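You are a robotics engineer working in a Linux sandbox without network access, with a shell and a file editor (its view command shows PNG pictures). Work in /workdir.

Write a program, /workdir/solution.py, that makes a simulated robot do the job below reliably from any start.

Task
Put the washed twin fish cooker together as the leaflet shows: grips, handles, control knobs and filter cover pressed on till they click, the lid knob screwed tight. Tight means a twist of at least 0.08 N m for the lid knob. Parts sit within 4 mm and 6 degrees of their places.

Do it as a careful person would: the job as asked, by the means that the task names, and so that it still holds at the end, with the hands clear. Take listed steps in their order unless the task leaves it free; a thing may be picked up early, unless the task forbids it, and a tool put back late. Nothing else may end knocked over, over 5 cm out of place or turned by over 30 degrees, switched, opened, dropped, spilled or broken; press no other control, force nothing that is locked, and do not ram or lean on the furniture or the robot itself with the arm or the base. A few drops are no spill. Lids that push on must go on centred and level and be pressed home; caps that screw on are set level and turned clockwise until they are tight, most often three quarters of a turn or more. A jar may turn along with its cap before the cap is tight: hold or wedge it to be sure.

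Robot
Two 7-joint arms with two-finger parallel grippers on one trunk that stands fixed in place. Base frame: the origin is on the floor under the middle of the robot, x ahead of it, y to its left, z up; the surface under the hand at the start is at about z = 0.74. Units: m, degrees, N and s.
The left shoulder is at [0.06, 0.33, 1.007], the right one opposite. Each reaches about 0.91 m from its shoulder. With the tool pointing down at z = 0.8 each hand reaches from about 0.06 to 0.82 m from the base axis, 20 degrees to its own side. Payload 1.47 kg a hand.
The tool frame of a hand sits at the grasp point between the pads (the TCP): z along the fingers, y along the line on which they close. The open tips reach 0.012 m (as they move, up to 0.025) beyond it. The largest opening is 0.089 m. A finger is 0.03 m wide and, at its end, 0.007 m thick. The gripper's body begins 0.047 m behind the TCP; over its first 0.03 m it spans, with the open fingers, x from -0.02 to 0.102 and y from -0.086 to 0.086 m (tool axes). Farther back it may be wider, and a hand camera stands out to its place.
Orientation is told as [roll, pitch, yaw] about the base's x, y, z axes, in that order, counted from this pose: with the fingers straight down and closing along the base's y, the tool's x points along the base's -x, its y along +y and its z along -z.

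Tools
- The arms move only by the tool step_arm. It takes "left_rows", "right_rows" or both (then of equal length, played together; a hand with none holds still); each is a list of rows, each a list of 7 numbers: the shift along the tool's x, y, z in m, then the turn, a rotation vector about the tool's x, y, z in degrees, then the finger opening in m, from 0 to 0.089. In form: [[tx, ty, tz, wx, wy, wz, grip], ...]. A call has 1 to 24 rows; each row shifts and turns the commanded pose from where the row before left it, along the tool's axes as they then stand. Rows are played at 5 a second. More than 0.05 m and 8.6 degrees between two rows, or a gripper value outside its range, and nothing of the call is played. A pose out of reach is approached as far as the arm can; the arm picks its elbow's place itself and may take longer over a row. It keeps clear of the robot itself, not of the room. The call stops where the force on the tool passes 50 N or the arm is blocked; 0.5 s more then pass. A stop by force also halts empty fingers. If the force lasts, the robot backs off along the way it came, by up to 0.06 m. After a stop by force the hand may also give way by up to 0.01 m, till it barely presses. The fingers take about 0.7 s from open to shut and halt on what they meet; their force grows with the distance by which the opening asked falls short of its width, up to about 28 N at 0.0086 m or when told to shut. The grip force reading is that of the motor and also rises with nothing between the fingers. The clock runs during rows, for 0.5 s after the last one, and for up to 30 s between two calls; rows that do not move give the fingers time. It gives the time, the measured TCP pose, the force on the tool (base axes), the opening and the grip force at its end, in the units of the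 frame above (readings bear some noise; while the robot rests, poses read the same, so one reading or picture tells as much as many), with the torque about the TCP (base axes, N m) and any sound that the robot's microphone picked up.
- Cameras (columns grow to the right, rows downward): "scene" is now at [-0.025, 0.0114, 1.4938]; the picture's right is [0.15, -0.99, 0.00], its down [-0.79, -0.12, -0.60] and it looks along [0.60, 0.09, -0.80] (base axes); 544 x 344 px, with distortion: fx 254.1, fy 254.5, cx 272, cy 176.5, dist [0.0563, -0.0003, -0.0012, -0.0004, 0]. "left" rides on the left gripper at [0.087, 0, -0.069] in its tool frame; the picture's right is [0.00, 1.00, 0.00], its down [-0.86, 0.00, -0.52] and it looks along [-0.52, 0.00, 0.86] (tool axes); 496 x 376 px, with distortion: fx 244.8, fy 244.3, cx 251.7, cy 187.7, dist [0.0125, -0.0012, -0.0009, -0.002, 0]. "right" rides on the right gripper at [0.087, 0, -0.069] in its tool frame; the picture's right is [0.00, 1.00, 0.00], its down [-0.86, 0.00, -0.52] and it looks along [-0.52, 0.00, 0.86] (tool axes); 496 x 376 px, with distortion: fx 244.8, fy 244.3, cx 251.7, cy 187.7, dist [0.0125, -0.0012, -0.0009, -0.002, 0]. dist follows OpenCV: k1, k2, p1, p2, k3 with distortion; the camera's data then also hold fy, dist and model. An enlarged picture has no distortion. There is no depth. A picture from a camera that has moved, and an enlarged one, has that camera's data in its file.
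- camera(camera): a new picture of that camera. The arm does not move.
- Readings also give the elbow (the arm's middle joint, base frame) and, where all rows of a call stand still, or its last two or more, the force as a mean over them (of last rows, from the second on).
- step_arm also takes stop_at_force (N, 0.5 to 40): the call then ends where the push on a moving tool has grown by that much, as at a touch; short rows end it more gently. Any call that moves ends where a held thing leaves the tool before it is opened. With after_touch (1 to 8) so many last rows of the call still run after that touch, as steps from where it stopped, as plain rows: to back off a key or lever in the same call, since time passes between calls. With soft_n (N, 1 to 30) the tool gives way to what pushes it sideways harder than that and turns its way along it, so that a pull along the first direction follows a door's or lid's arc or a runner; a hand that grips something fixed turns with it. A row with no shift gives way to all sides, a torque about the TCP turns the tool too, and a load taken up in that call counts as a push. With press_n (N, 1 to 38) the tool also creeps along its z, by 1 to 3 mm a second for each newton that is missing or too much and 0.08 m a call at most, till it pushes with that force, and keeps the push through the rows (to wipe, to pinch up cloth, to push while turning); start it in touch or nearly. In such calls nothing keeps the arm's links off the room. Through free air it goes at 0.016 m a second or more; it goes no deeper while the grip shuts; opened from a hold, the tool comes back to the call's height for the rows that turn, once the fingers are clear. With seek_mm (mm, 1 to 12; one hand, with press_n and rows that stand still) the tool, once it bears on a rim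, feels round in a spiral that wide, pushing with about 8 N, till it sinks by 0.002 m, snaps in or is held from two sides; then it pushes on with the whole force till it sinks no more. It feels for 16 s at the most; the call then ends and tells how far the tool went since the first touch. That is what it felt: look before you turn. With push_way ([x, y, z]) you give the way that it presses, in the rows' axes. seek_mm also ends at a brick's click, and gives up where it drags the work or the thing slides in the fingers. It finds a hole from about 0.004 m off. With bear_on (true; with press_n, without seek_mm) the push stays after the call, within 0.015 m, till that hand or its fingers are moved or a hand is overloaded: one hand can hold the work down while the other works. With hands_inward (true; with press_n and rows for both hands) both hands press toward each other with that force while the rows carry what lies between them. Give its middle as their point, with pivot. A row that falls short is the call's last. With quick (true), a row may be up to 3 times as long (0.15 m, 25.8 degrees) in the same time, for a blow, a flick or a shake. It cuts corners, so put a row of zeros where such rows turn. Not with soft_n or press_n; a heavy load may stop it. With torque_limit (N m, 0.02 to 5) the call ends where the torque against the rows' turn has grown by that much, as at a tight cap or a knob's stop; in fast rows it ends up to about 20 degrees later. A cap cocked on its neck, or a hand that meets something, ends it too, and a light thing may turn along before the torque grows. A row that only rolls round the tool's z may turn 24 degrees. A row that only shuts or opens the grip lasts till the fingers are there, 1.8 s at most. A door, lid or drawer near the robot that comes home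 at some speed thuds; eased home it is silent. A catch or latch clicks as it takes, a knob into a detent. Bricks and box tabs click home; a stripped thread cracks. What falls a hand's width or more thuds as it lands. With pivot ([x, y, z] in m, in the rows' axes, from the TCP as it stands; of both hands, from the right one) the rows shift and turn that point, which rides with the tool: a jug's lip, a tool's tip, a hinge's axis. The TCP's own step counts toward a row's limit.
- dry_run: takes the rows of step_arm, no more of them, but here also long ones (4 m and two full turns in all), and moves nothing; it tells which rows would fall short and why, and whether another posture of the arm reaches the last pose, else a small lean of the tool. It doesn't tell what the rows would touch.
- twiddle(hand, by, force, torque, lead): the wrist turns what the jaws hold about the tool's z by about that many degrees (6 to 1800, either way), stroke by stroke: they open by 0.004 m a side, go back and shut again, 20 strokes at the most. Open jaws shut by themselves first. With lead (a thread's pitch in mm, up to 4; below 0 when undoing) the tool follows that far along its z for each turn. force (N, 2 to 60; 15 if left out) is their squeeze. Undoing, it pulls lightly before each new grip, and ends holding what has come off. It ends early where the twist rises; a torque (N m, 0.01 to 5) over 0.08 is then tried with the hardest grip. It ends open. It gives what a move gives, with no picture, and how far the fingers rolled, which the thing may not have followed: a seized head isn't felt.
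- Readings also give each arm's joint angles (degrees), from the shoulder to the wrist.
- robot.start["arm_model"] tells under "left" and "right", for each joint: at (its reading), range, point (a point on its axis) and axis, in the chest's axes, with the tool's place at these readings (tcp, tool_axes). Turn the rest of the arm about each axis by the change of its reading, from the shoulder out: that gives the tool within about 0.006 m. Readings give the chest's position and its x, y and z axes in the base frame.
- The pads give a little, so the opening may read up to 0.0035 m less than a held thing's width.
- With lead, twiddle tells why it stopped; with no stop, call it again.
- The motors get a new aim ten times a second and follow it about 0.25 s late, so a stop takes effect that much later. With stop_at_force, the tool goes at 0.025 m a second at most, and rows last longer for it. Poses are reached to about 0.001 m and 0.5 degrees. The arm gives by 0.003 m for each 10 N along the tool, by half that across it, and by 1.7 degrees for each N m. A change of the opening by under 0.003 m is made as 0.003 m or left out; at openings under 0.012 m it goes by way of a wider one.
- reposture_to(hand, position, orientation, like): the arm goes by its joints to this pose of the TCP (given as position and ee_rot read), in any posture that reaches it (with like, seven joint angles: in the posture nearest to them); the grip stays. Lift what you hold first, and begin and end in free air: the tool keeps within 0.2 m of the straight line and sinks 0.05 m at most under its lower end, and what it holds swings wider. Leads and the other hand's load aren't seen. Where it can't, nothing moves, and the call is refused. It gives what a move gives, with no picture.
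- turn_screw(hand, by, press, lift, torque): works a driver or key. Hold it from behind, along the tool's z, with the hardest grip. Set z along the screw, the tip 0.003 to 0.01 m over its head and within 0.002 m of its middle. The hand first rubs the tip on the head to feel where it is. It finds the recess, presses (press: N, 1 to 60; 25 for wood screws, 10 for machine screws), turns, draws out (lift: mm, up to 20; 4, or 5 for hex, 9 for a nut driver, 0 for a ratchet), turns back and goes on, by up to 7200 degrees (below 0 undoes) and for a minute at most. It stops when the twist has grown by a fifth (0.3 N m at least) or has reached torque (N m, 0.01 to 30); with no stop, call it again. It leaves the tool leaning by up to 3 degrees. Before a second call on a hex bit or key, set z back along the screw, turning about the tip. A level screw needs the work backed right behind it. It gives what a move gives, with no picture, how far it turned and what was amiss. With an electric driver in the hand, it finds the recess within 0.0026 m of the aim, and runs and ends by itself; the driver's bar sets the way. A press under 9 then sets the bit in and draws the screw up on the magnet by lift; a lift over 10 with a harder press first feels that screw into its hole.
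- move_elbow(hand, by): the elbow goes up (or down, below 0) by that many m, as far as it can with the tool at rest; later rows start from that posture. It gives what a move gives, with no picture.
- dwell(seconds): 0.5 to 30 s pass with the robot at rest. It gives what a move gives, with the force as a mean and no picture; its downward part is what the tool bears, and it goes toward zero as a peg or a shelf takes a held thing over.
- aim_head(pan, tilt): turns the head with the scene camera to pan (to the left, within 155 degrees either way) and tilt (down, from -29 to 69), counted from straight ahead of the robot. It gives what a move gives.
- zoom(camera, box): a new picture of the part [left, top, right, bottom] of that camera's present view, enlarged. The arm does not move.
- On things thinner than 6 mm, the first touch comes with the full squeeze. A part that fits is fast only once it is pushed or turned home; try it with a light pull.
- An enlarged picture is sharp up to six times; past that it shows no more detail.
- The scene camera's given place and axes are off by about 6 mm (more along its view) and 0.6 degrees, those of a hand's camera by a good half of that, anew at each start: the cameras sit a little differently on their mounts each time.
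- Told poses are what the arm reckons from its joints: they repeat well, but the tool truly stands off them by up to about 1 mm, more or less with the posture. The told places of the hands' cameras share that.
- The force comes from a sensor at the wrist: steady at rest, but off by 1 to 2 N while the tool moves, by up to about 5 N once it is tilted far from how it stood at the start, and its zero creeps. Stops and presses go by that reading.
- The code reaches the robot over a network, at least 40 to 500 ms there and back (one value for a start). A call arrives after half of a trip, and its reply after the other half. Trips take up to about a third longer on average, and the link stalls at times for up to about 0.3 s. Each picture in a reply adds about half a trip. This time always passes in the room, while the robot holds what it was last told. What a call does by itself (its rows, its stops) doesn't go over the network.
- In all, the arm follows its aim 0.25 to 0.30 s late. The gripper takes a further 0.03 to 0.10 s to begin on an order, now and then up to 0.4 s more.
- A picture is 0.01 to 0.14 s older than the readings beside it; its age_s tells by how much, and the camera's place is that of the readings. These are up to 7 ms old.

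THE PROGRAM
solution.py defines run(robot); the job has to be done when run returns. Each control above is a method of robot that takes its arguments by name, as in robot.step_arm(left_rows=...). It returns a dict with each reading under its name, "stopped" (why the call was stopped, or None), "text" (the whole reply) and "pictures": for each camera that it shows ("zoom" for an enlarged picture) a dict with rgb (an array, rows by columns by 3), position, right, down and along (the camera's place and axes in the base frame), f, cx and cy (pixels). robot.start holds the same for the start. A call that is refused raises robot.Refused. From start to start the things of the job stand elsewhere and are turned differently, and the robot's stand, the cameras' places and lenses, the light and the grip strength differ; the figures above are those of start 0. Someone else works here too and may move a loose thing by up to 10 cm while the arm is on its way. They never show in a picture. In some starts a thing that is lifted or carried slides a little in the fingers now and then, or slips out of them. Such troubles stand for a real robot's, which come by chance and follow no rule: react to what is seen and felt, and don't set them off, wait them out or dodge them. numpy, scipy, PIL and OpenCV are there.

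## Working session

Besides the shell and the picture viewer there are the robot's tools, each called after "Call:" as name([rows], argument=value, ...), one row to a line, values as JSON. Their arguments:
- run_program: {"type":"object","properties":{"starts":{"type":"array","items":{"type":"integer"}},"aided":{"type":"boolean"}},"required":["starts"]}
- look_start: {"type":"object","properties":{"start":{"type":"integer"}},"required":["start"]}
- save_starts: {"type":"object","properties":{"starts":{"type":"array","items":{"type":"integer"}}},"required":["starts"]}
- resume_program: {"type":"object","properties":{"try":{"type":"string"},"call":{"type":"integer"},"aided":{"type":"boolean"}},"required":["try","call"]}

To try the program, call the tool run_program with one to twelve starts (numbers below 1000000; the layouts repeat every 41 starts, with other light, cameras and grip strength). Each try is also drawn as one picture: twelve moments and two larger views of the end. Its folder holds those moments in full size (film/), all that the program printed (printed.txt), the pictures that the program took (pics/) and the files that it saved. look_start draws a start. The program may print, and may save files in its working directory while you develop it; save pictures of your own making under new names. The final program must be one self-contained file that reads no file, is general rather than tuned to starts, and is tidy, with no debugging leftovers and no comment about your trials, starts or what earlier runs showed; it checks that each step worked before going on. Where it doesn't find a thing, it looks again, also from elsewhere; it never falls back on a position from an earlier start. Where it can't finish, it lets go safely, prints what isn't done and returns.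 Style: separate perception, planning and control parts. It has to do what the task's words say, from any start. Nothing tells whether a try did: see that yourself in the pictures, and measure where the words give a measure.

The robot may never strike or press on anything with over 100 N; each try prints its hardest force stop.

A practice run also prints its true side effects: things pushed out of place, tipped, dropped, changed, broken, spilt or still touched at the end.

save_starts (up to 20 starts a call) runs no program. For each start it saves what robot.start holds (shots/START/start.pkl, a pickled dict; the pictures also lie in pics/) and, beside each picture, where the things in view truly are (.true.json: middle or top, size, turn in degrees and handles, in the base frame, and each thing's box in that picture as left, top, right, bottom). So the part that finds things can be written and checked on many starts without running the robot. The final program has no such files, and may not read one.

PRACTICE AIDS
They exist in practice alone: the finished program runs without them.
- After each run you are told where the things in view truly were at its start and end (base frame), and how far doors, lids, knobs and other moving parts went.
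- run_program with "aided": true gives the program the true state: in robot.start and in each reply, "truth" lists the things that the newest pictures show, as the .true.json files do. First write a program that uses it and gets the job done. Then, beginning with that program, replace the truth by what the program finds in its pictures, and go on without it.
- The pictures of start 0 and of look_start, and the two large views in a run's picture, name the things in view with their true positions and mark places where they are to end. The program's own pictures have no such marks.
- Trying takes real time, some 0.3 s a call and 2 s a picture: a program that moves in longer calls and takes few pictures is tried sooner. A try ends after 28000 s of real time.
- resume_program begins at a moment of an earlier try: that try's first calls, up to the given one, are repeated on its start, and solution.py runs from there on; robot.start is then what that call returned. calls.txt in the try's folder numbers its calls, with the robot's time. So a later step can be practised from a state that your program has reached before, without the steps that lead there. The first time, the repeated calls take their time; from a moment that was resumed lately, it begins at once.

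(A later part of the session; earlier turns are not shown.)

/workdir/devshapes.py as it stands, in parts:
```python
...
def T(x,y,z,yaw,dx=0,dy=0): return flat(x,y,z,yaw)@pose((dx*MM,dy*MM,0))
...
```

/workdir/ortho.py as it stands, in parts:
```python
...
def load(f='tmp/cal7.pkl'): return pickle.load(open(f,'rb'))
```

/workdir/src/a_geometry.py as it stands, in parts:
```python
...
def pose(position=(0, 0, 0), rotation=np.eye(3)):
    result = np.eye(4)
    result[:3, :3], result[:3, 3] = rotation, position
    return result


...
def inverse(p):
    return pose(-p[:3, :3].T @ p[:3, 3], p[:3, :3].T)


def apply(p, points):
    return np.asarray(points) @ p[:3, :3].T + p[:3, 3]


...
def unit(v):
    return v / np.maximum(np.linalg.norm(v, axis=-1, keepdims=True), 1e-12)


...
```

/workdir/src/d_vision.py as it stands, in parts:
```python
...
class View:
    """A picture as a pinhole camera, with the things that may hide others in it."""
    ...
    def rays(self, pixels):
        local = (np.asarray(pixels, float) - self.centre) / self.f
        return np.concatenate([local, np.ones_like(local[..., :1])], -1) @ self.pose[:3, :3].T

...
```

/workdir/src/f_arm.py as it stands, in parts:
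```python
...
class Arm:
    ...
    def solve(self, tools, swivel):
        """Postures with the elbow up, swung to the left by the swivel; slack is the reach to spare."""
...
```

View /workdir/tmp/m.png

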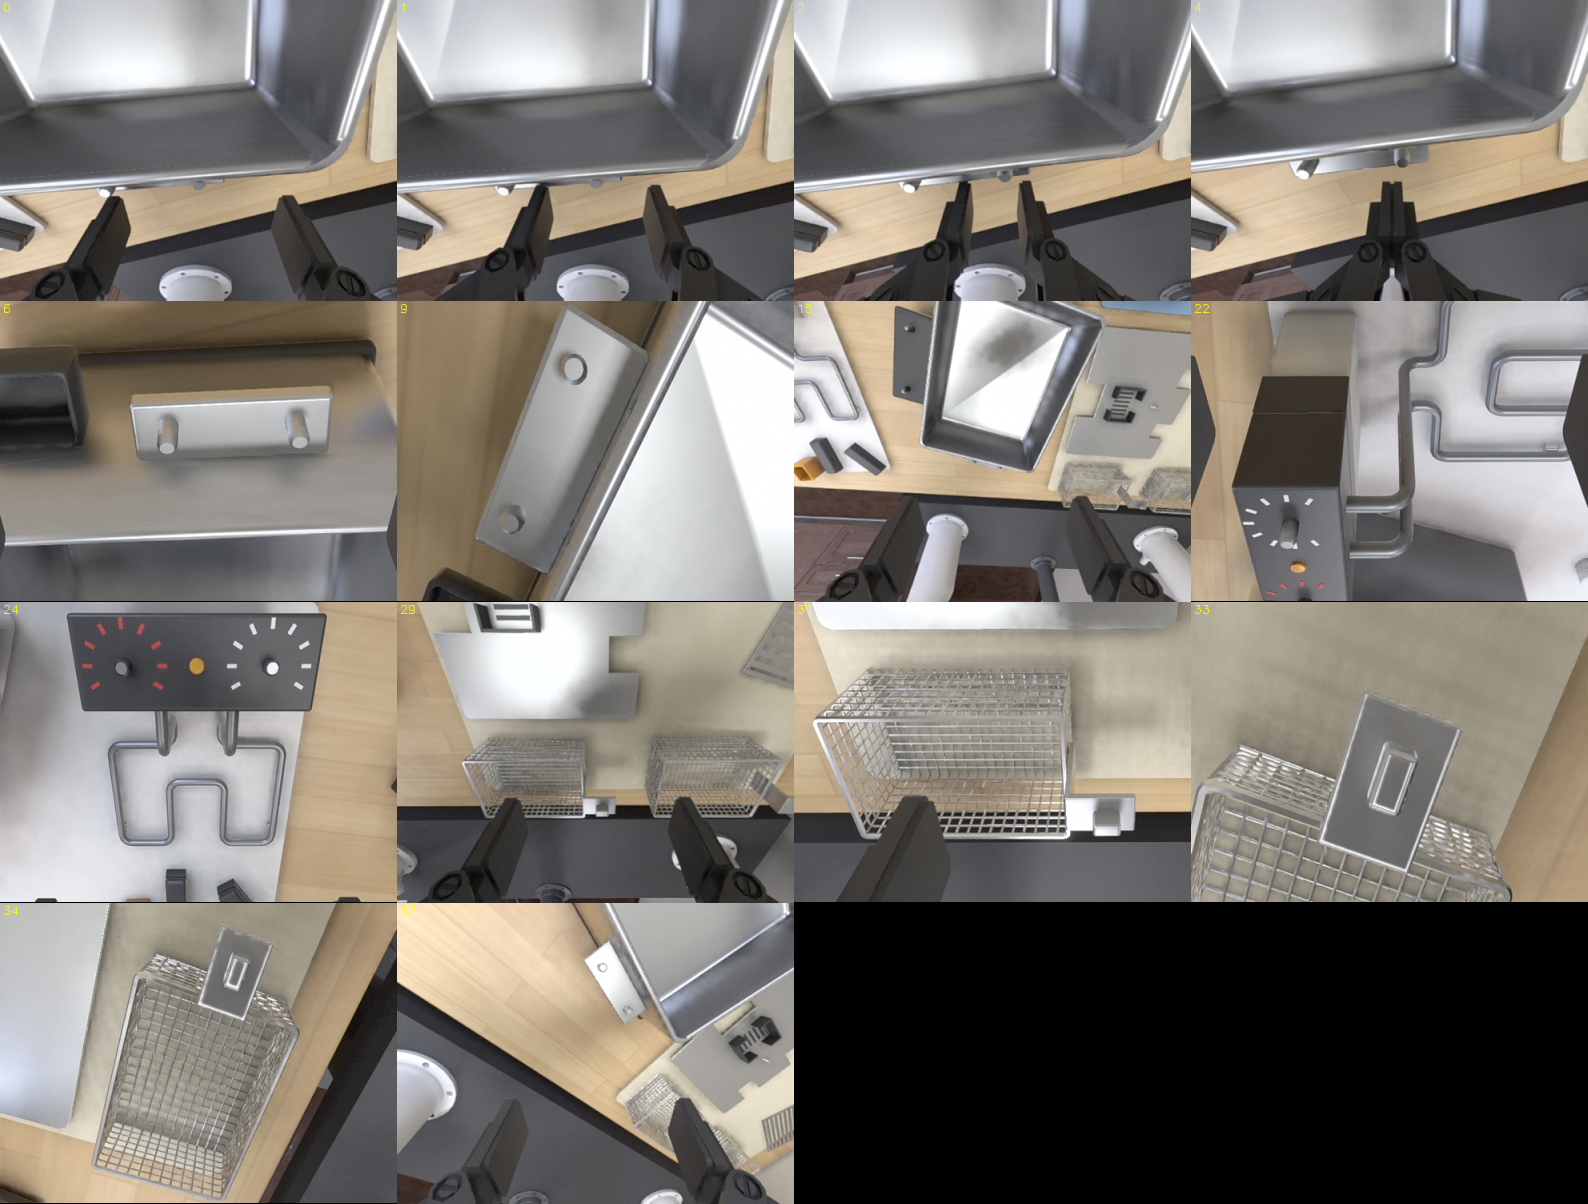

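```bash
cd /workdir; python3 - <<'EOF'
from devshapes import *
import pickle
S=pickle.load(open('runs/008_start4/shots.pkl','rb'))
def V(i):
    c=S[i]; return View(c,pose(c['position'],np.array([c['right'],c['down'],c['along']]).T))
def tri(obs):
    A=np.zeros((3,3));b=np.zeros(3)
    for i,px in obs:
        v=V(i); d=unit(v.rays(px)); M_=np.eye(3)-np.outer(d,d); A+=M_; b+=M_@v.eye
    return np.linalg.solve(A,b)
H=T(.528,.256,.74,-10,-6.5,-27)
for o in ([(6,(211,184)),(9,(141,272.5))],[(6,(375,177.5)),(9,(221,84))],[(6,(166,129)),(9,(96,301))],[(6,(416,120)),(9,(215,8))]): print(apply(inverse(H),tri(o))*1e3)
EOF
```

```text
[136.83433482 -13.72650161 108.92719215]
[135.139558   -60.8312046  108.32774958]
[146.55114026   0.84361138  95.28638194]
[143.43079142 -74.75700436  93.98811639]
```

```bash
cd /workdir && ls && ls src runs tmp
```

```text
__pycache__
ba.py
devlib.py
devshapes.py
dimfit.py
montage.py
ortho.py
pics
runs
shots
solution.py
src
start0
tmp
runs:
002_start1
003_start0
004_start0
005_start0
006_start0
007_start0
008_start4

src:
a_geometry.py
b_shape.py
d_vision.py
f_arm.py

tmp:
cal7.pkl
fit7.pkl
leaflet.png
m.png
m2.png
t.py
```

```bash
cd /workdir && cat src/a_geometry.py src/b_shape.py src/d_vision.py src/f_arm.py
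```

```text
"""Assembles the twin fish cooker in the order of its leaflet.

Parts of this file: geometry, models of the things, perception, planning, control, the job.
Lengths are in m and angles in degrees, except in the models, which are written in mm.
"""
import itertools
from dataclasses import dataclass, field

import cv2
import numpy as np
from scipy.ndimage import map_coordinates
from scipy.optimize import least_squares
from scipy.spatial.transform import Rotation

# ======================================================================================
# Geometry: poses are 4 x 4 matrices
# ======================================================================================

MM = 0.001
UP = np.array([0.0, 0.0, 1.0])


def pose(position=(0, 0, 0), rotation=np.eye(3)):
    result = np.eye(4)
    result[:3, :3], result[:3, 3] = rotation, position
    return result


def turn(axis, degrees):
    """The rotation matrix about an axis."""
    return Rotation.from_rotvec(unit(np.asarray(axis, float)) * np.radians(degrees)).as_matrix()


def flat(x, y, z, yaw=0.0):
    """An upright pose."""
    return pose((x, y, z), turn(UP, yaw))


def inverse(p):
    return pose(-p[:3, :3].T @ p[:3, 3], p[:3, :3].T)


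def apply(p, points):
    return np.asarray(points) @ p[:3, :3].T + p[:3, 3]


def shifted(p, shift):
    """The pose moved along the base's axes."""
    return pose(p[:3, 3] + shift, p[:3, :3])


def raised(p, height):
    return shifted(p, UP * height)


def nudged(p, step):
    """The pose shifted by step[:3] and turned about its origin by the rotation vector step[3:]."""
    return pose(p[:3, 3] + step[:3], Rotation.from_rotvec(step[3:]).as_matrix() @ p[:3, :3])


def difference(a, b):
    """The step that nudges b into a."""
    return np.r_[a[:3, 3] - b[:3, 3], Rotation.from_matrix(a[:3, :3] @ b[:3, :3].T).as_rotvec()]


def unit(v):
    return v / np.maximum(np.linalg.norm(v, axis=-1, keepdims=True), 1e-12)


def heading(v):
    return np.degrees(np.arctan2(v[1], v[0]))


def yaw_of(p):
    return heading(p[:3, 0])


def tilt_of(p):
    return np.degrees(np.arccos(np.clip(p[2, 2], -1, 1)))


def wrapped(degrees, period=360):
    return (degrees + period / 2) % period - period / 2


def levelled(p):
    """The pose stood upright by the shortest turn."""
    axis = np.cross(p[:3, 2], UP)
    return pose(p[:3, 3], turn(axis, tilt_of(p)) @ p[:3, :3])


def gap(a, b):
    """The distance and the angle between two poses."""
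    step = difference(a, b)
    return np.linalg.norm(step[:3]), np.degrees(np.linalg.norm(step[3:]))


# ======================================================================================
# Models: what each thing looks like, the room it takes, where it is held and where it goes
# ======================================================================================


def rectangle(x0, x1, y0, y1, corner=0.0):
    """A counter-clockwise outline, with rounded corners if asked."""
    if not corner:
        return np.array([(x1, y1), (x0, y1), (x0, y0), (x1, y0)], float)
    centres = rectangle(x0 + corner, x1 - corner, y0 + corner, y1 - corner)
    angles = np.radians(90 * np.arange(4)[:, None] + np.linspace(0, 90, 4))
    return (centres[:, None] + corner * np.stack([np.cos(angles), np.sin(angles)], -1)).reshape(-1, 2)


def centred(width, depth, corner=0.0, x=0.0, y=0.0):
    return rectangle(x - width / 2, x + width / 2, y - depth / 2, y + depth / 2, corner)


def circle(radius, x=0.0, y=0.0, count=24):
    angles = np.linspace(0, 2 * np.pi, count, endpoint=False)
    return np.c_[x + radius * np.cos(angles), y + radius * np.sin(angles)]


class Shape:
    """Points along a thing's edges, and boxes that fill it. Given in mm, kept in m.

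    A point lies on the axis of its edge's rounding and knows the two faces that meet there.
    Its shade is +1 where the thing is darker than what shows beyond the edge, -1 where it is
    lighter and 0 where that depends on the light.
    """

    def __init__(self, spacing):
        self.spacing = spacing
        self.rows = np.zeros((0, 15))
        self.boxes = np.zeros((0, 2, 3))

    def line(self, start, end, face_a, face_b, radius=0.0, shade=0, crease=False):
        start, end = np.asarray(start, float), np.asarray(end, float)
        count = max(1, int(np.linalg.norm(end - start) / self.spacing + 0.537))
        points = start + (np.arange(count)[:, None] + 0.5) / count * (end - start)
        rest = np.r_[unit(end - start), face_a, face_b, radius * MM, shade, crease]
        self.rows = np.vstack([self.rows, np.c_[points * MM, np.tile(rest, (count, 1))]])

    def prism(self, outline, z0, z1, radius=0.0, shade=0, crease=False, foot=True):
        """The edges of an upright prism; a clockwise outline gives those of a hole."""
        along = unit(np.roll(outline, -1, 0) - outline)
        out = np.c_[along[:, 1], -along[:, 0], np.zeros(len(outline))]
        before = np.roll(out, 1, 0)
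        inset = outline - radius * ((out + before) / (1 + (out * before).sum(1, keepdims=True)))[:, :2]
        for a, b, face, previous in zip(inset, np.roll(inset, -1, 0), out, before):
            self.line([*a, z1 - radius], [*b, z1 - radius], face, UP, radius, shade, crease)
            if foot:
                self.line([*a, z0 + radius], [*b, z0 + radius], face, -UP, radius, shade)
            if np.cross(previous, face)[2] > 0 and z1 - z0 > 2 * radius + self.spacing:
                self.line([*a, z0 + radius], [*a, z1 - radius], previous, face, radius, shade)

    def block(self, x0, x1, y0, y1, z0, z1, radius=0.0, **style):
        self.prism(rectangle(x0, x1, y0, y1, radius * 1.01), z0, z1, radius, **style)
        self.solid(x0, x1, y0, y1, z0, z1)

    def post(self, x, y, diameter, z0, z1, radius=0.0, **style):
        self.prism(circle(diameter / 2, x, y, 24 if diameter > 12 else 12), z0, z1, radius, **style)
        for a, b in ((0.46, 0.19), (0.35, 0.35), (0.19, 0.46)):
            self.solid(x - a * diameter, x + a * diameter, y - b * diameter, y + b * diameter, z0, z1)

    def paint(self, outline, z, shade):
        """The border of a mark on a level face."""
        for a, b in zip(outline, np.roll(outline, -1, 0)):
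            out = unit(np.array([b[1] - a[1], a[0] - b[0], 0.0]))
            self.line([*a, z], [*b, z], unit(UP + 0.05 * out), UP, 0.0, shade, True)

    def tube(self, points, diameter, bend, shade=0):
        """The straight runs of a tube whose runs follow the axes."""
        for a, b in itertools.pairwise(np.array(points, float)):
            along = unit(b - a)
            u = np.roll(np.abs(along), 1)
            v = np.cross(along, u)
            for face_a, face_b in ((u, v), (v, -u), (-u, -v), (-v, u)):
                self.line(a + bend * along, b - bend * along, face_a, face_b, diameter / 2, shade)
            self.solid(*np.c_[np.minimum(a, b) - 0.35 * diameter, np.maximum(a, b) + 0.35 * diameter].ravel())

    def solid(self, x0, x1, y0, y1, z0, z1):
        self.boxes = np.vstack([self.boxes, np.array([[[x0, y0, z0], [x1, y1, z1]]]) * MM])

    def walls(self, outer, inner, z0, z1):
        """Fills the room between two rectangles."""
        (x0, y0), (x1, y1) = outer.min(0), outer.max(0)
        (u0, v0), (u1, v1) = inner.min(0), inner.max(0)
        for box in ((x0, u0, v0, v1), (u1, x1, v0, v1), (u0, u1, y0, v0), (u0, u1, v1, y1)):
            self.solid(*box, z0, z1)


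# ======================================================================================
# Perception
# ======================================================================================


class View:
    """A picture as a pinhole camera, with the things that may hide others in it."""

    def __init__(self, picture, camera_pose):
        rgb = np.ascontiguousarray(picture["rgb"])
        self.f = picture["f"]
        self.centre = np.array([picture["cx"], picture["cy"]]) - 0.5
        if "dist" in picture:
            pinhole = np.array([[self.f, 0, self.centre[0]], [0, self.f, self.centre[1]], [0, 0, 1]])
            lens = pinhole.copy()
            lens[1, 1] = picture.get("fy", self.f)
            maps = cv2.initUndistortRectifyMap(lens, np.array(picture["dist"], float), None, pinhole,
                                               rgb.shape[1::-1], cv2.CV_32FC1)
            rgb = cv2.remap(rgb, *maps, cv2.INTER_CUBIC, borderMode=cv2.BORDER_REPLICATE)
        self.rgb = rgb
        self.size = np.array(rgb.shape[1::-1])
        self.smooth = cv2.GaussianBlur(np.sqrt(rgb.astype(np.float32) + 8) * 16, (0, 0), 0.8)
        self.pose = camera_pose
        self.blockers = []

    @property
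    def eye(self):
        return self.pose[:3, 3]

    def project(self, points):
        """Pixels and depths of points."""
        local = (np.asarray(points) - self.eye) @ self.pose[:3, :3]
        depth = np.maximum(local[..., 2:], 1e-3)
        return self.centre + self.f * local[..., :2] / depth, depth[..., 0]

    def rays(self, pixels):
        local = (np.asarray(pixels, float) - self.centre) / self.f
        return np.concatenate([local, np.ones_like(local[..., :1])], -1) @ self.pose[:3, :3].T

    def on_level(self, pixels, z):
        rays = self.rays(pixels)
        return self.eye + rays * (z - self.eye[2]) / rays[..., 2:]

    def inside(self, pixels, margin=3):
        return ((pixels >= margin) & (pixels <= self.size - 1 - margin)).all(-1)

    def sample(self, image, pixels):
        pixels = pixels.astype(np.float32)
        return cv2.remap(image, pixels[..., 0], pixels[..., 1], cv2.INTER_LINEAR, borderMode=cv2.BORDER_REPLICATE)

    def blocked(self, points):
        result = np.zeros(len(points), bool)
        for boxes, place in self.blockers:
            back = inverse(place)
            result |= hidden(apply(back, points), apply(back, self.eye), boxes)
        return result


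def hidden(points, eye, boxes, shrink=0.0):
    """Which points lie behind one of the boxes."""
    if not len(boxes) or not len(points):
        return np.zeros(len(points), bool)
    inset = np.minimum(shrink, 0.4 * (boxes[:, 1] - boxes[:, 0]))
    slope = 1 / ((eye - points) + 1e-12)[:, None]
    a = (boxes[:, 0] + inset - points[:, None]) * slope
    b = (boxes[:, 1] - inset - points[:, None]) * slope
    enter, leave = np.minimum(a, b).max(2), np.maximum(a, b).min(2)
    return ((enter < leave) & (leave > 0) & (enter < 1)).any(1)


@dataclass
class Edges:
    """The edge points of a shape that one view should show."""
    rows: np.ndarray
    points: np.ndarray
    pixels: np.ndarray
    normals: np.ndarray
    depths: np.ndarray
    shades: np.ndarray


def edge_points(rows, eye):
    """Where the edges show from an eye, and the outward direction across each."""
    across = unit(np.cross(rows[:, 3:6], eye - rows[:, :3]))
    to_eye = unit(eye - rows[:, :3])
    both = ((rows[:, 6:9] * to_eye).sum(1) > 0) & ((rows[:, 9:12] * to_eye).sum(1) > 0)
    outward = rows[:, 6:9] + np.where(both, -1, 1)[:, None] * rows[:, 9:12]
    across *= np.sign((across * outward).sum(1))[:, None]
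    bulge = np.where(both[:, None], unit(rows[:, 6:9] + rows[:, 9:12]), across)
    return rows[:, :3] + rows[:, 12:13] * bulge, across


def visible_edges(shape, place, view):
    rows = shape.rows
    eye = apply(inverse(place), view.eye)
    to_eye = unit(eye - rows[:, :3])
    a, b = (rows[:, 6:9] * to_eye).sum(1), (rows[:, 9:12] * to_eye).sum(1)
    shown = ((a > 0) != (b > 0)) | ((rows[:, 14] > 0) & (np.minimum(a, b) > 0.15))
    index = np.flatnonzero(shown & (np.abs((rows[:, 3:6] * to_eye).sum(1)) < 0.97))
    local, across = edge_points(rows[index], eye)
    points = apply(place, local)
    pixels, depths = view.project(points)
    keep = view.inside(pixels) & (depths > 0.02)
    keep[keep] = ~hidden(local[keep] + 0.4 * MM * across[keep], eye, shape.boxes, 0.3 * MM)
    keep[keep] = ~view.blocked(points[keep])
    index, points, pixels, across = index[keep], points[keep], pixels[keep], across[keep]
    along = unit(view.project(points + 1e-4 * rows[index, 3:6] @ place[:3, :3].T)[0] - pixels)
    outward = view.project(points + 1e-4 * across @ place[:3, :3].T)[0] - pixels
    normals = along[:, ::-1] * (1, -1)
    normals *= np.sign((normals * outward).sum(1))[:, None]
    plain_crease = (np.minimum(a, b)[index] > 0) & ((rows[index, 6:9] * rows[index, 9:12]).sum(1) < 0.9)
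    return Edges(index, points, pixels, normals, depths[keep], np.where(plain_crease, 0, rows[index, 13]))


def find_edges(view, edges, reach):
    """For each point, how many pixels along its normal the picture's edge lies, and its strength."""
    reaches = np.clip(reach * view.f / edges.depths, 1.6, 40)
    half = int(np.ceil(reaches.max())) + 2
    steps = np.arange(-half, half + 1.0)
    line = edges.pixels[:, None] + steps[:, None] * edges.normals[:, None]
    along = edges.normals[:, None, ::-1] * (1, -1)
    profile = sum(view.sample(view.smooth, line + k * along) for k in (-1.5, 0, 1.5)) / 3
    slope = (profile[:, 2:] - profile[:, :-2]) / 2
    steps = steps[1:-1]
    strength = np.sqrt((slope ** 2).mean(2))
    strength *= np.where(slope.mean(2) * edges.shades[:, None] < -0.3 * strength, 0.2, 1.0)
    left, middle, right = strength[:, :-2], strength[:, 1:-1], strength[:, 2:]
    near = steps[1:-1] / reaches[:, None]
    merit = np.sqrt(middle) * np.exp(-0.7 * near ** 2) * ((middle >= left) & (middle > right) & (np.abs(near) <= 1))
    best = (np.arange(len(merit)), merit.argmax(1))
    bend = np.minimum(left[best] - 2 * middle[best] + right[best], -1e-6)
    offsets = steps[1:-1][best[1]] + np.clip((left[best] - right[best]) / (2 * bend), -0.5, 0.5)
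    return offsets, np.where(merit[best] > 0, middle[best], 0.0)


def pixel_gradient(view, edges):
    """How far each point moves along its normal in the picture for a shift in the room."""
    slant = -((edges.pixels - view.centre) * edges.normals).sum(1, keepdims=True)
    return np.c_[view.f * edges.normals, slant] / edges.depths[:, None] @ view.pose[:3, :3].T


# ======================================================================================
# Planning
# ======================================================================================


def dot(a, b):
    return (a * b).sum(-1, keepdims=True)


def signed_angle(a, b, axis):
    return np.degrees(np.arctan2(dot(np.cross(a, b), axis), dot(a, b)))[..., 0]


@dataclass
class Postures:
    """Postures of one arm for a row of tool poses."""
    joints: np.ndarray
    elbows: np.ndarray
    wrists: np.ndarray
    slack: np.ndarray


class Arm:
    """The kinematics of one arm, taken from the robot's own description."""

    def __init__(self, description, chest):
        self.limits = np.array(description["range"], float)
        points = apply(chest, description["point"])
        axes = unit(np.array(description["axis"]) @ chest[:3, :3].T)
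        undo = np.eye(4)
        for i, reading in enumerate(description["at"]):
            points[i], axes[i] = apply(undo, points[i]), undo[:3, :3] @ axes[i]
            rotation = turn(axes[i], -reading)
            undo = pose(points[i] - rotation @ points[i], rotation) @ undo
        self.points, self.axes = points, axes
        self.stretched = undo @ chest @ pose(description["tcp"], np.array(description["tool_axes"]).T)
        self.shoulder = points[0]
        self.sense = np.sign(axes[:, 1] + axes[:, 2])
        self.upper, self.fore = (points[3] - points[0])[::2], (points[4] - points[3])[::2]
        self.hand = (self.stretched[:3, 3] - points[4])[::2]

    def forward(self, joints):
        """Tool poses, elbows and wrists for rows of joint angles."""
        joints = np.atleast_2d(joints)
        moved, marks = np.tile(np.eye(4), (len(joints), 1, 1)), []
        for point, axis, angles in zip(self.points, self.axes, joints.T):
            marks.append(moved[:, :3, :3] @ point + moved[:, :3, 3])
            link = np.tile(np.eye(4), (len(joints), 1, 1))
            link[:, :3, :3] = Rotation.from_rotvec(np.radians(angles)[:, None] * axis).as_matrix()
            link[:, :3, 3] = point - link[:, :3, :3] @ point
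            moved = moved @ link
        return moved @ self.stretched, marks[3], marks[4]

    def solve(self, tools, swivel):
        """Postures with the elbow up, swung to the left by the swivel; slack is the reach to spare."""
        tools = np.reshape(tools, (-1, 4, 4))
        forward = tools[:, :3, 2]
        heel = tools[:, :3, 3] - self.hand[1] * forward
        upper, fore = np.linalg.norm(self.upper), np.linalg.norm(self.fore)
        pitch_axis = unit(np.cross(heel - self.shoulder, forward))
        for _ in range(8):
            wrists = heel - self.hand[0] * np.cross(pitch_axis, forward)
            span = np.linalg.norm(wrists - self.shoulder, axis=1, keepdims=True)
            line = (wrists - self.shoulder) / span
            level = unit(np.cross(UP, line))
            lift = np.cos(np.radians(swivel)) * np.cross(line, level) + np.sin(np.radians(swivel)) * level
            hinge = np.cross(lift, line)
            cosine = np.clip((upper ** 2 + span ** 2 - fore ** 2) / (2 * upper * span), -1, 1)
            elbows = self.shoulder + upper * (cosine * line + np.sqrt(1 - cosine ** 2) * lift)
            upper_axis = self._link_axis(unit(elbows - self.shoulder), hinge, self.upper)
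            fore_axis = self._link_axis(unit(wrists - elbows), hinge, self.fore)
            pitch_axis = unit(np.cross(fore_axis, forward) + 0.15 * pitch_axis)
        shoulder_axis = unit(np.cross(UP, upper_axis) + 1e-6 * hinge)
        shoulder_axis *= np.where(dot(shoulder_axis, hinge) < -0.75, -1, 1) if swivel else np.sign(dot(shoulder_axis, hinge))
        joints = np.stack([signed_angle(np.array([0, 1.0, 0]), shoulder_axis, UP),
                           signed_angle(UP, upper_axis, shoulder_axis),
                           signed_angle(shoulder_axis, hinge, upper_axis),
                           signed_angle(upper_axis, fore_axis, hinge),
                           signed_angle(hinge, pitch_axis, fore_axis),
                           signed_angle(fore_axis, forward, pitch_axis),
                           signed_angle(pitch_axis, -tools[:, :3, 1], forward)], 1)
        return Postures(joints * self.sense, elbows, wrists, upper + fore - span[:, 0])

    @staticmethod
    def _link_axis(direction, hinge, link):
        """The roll axis of a link whose far joint is set off to the side."""
        side, length = unit(link)
        return length * direction - side * np.cross(hinge, direction)
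```

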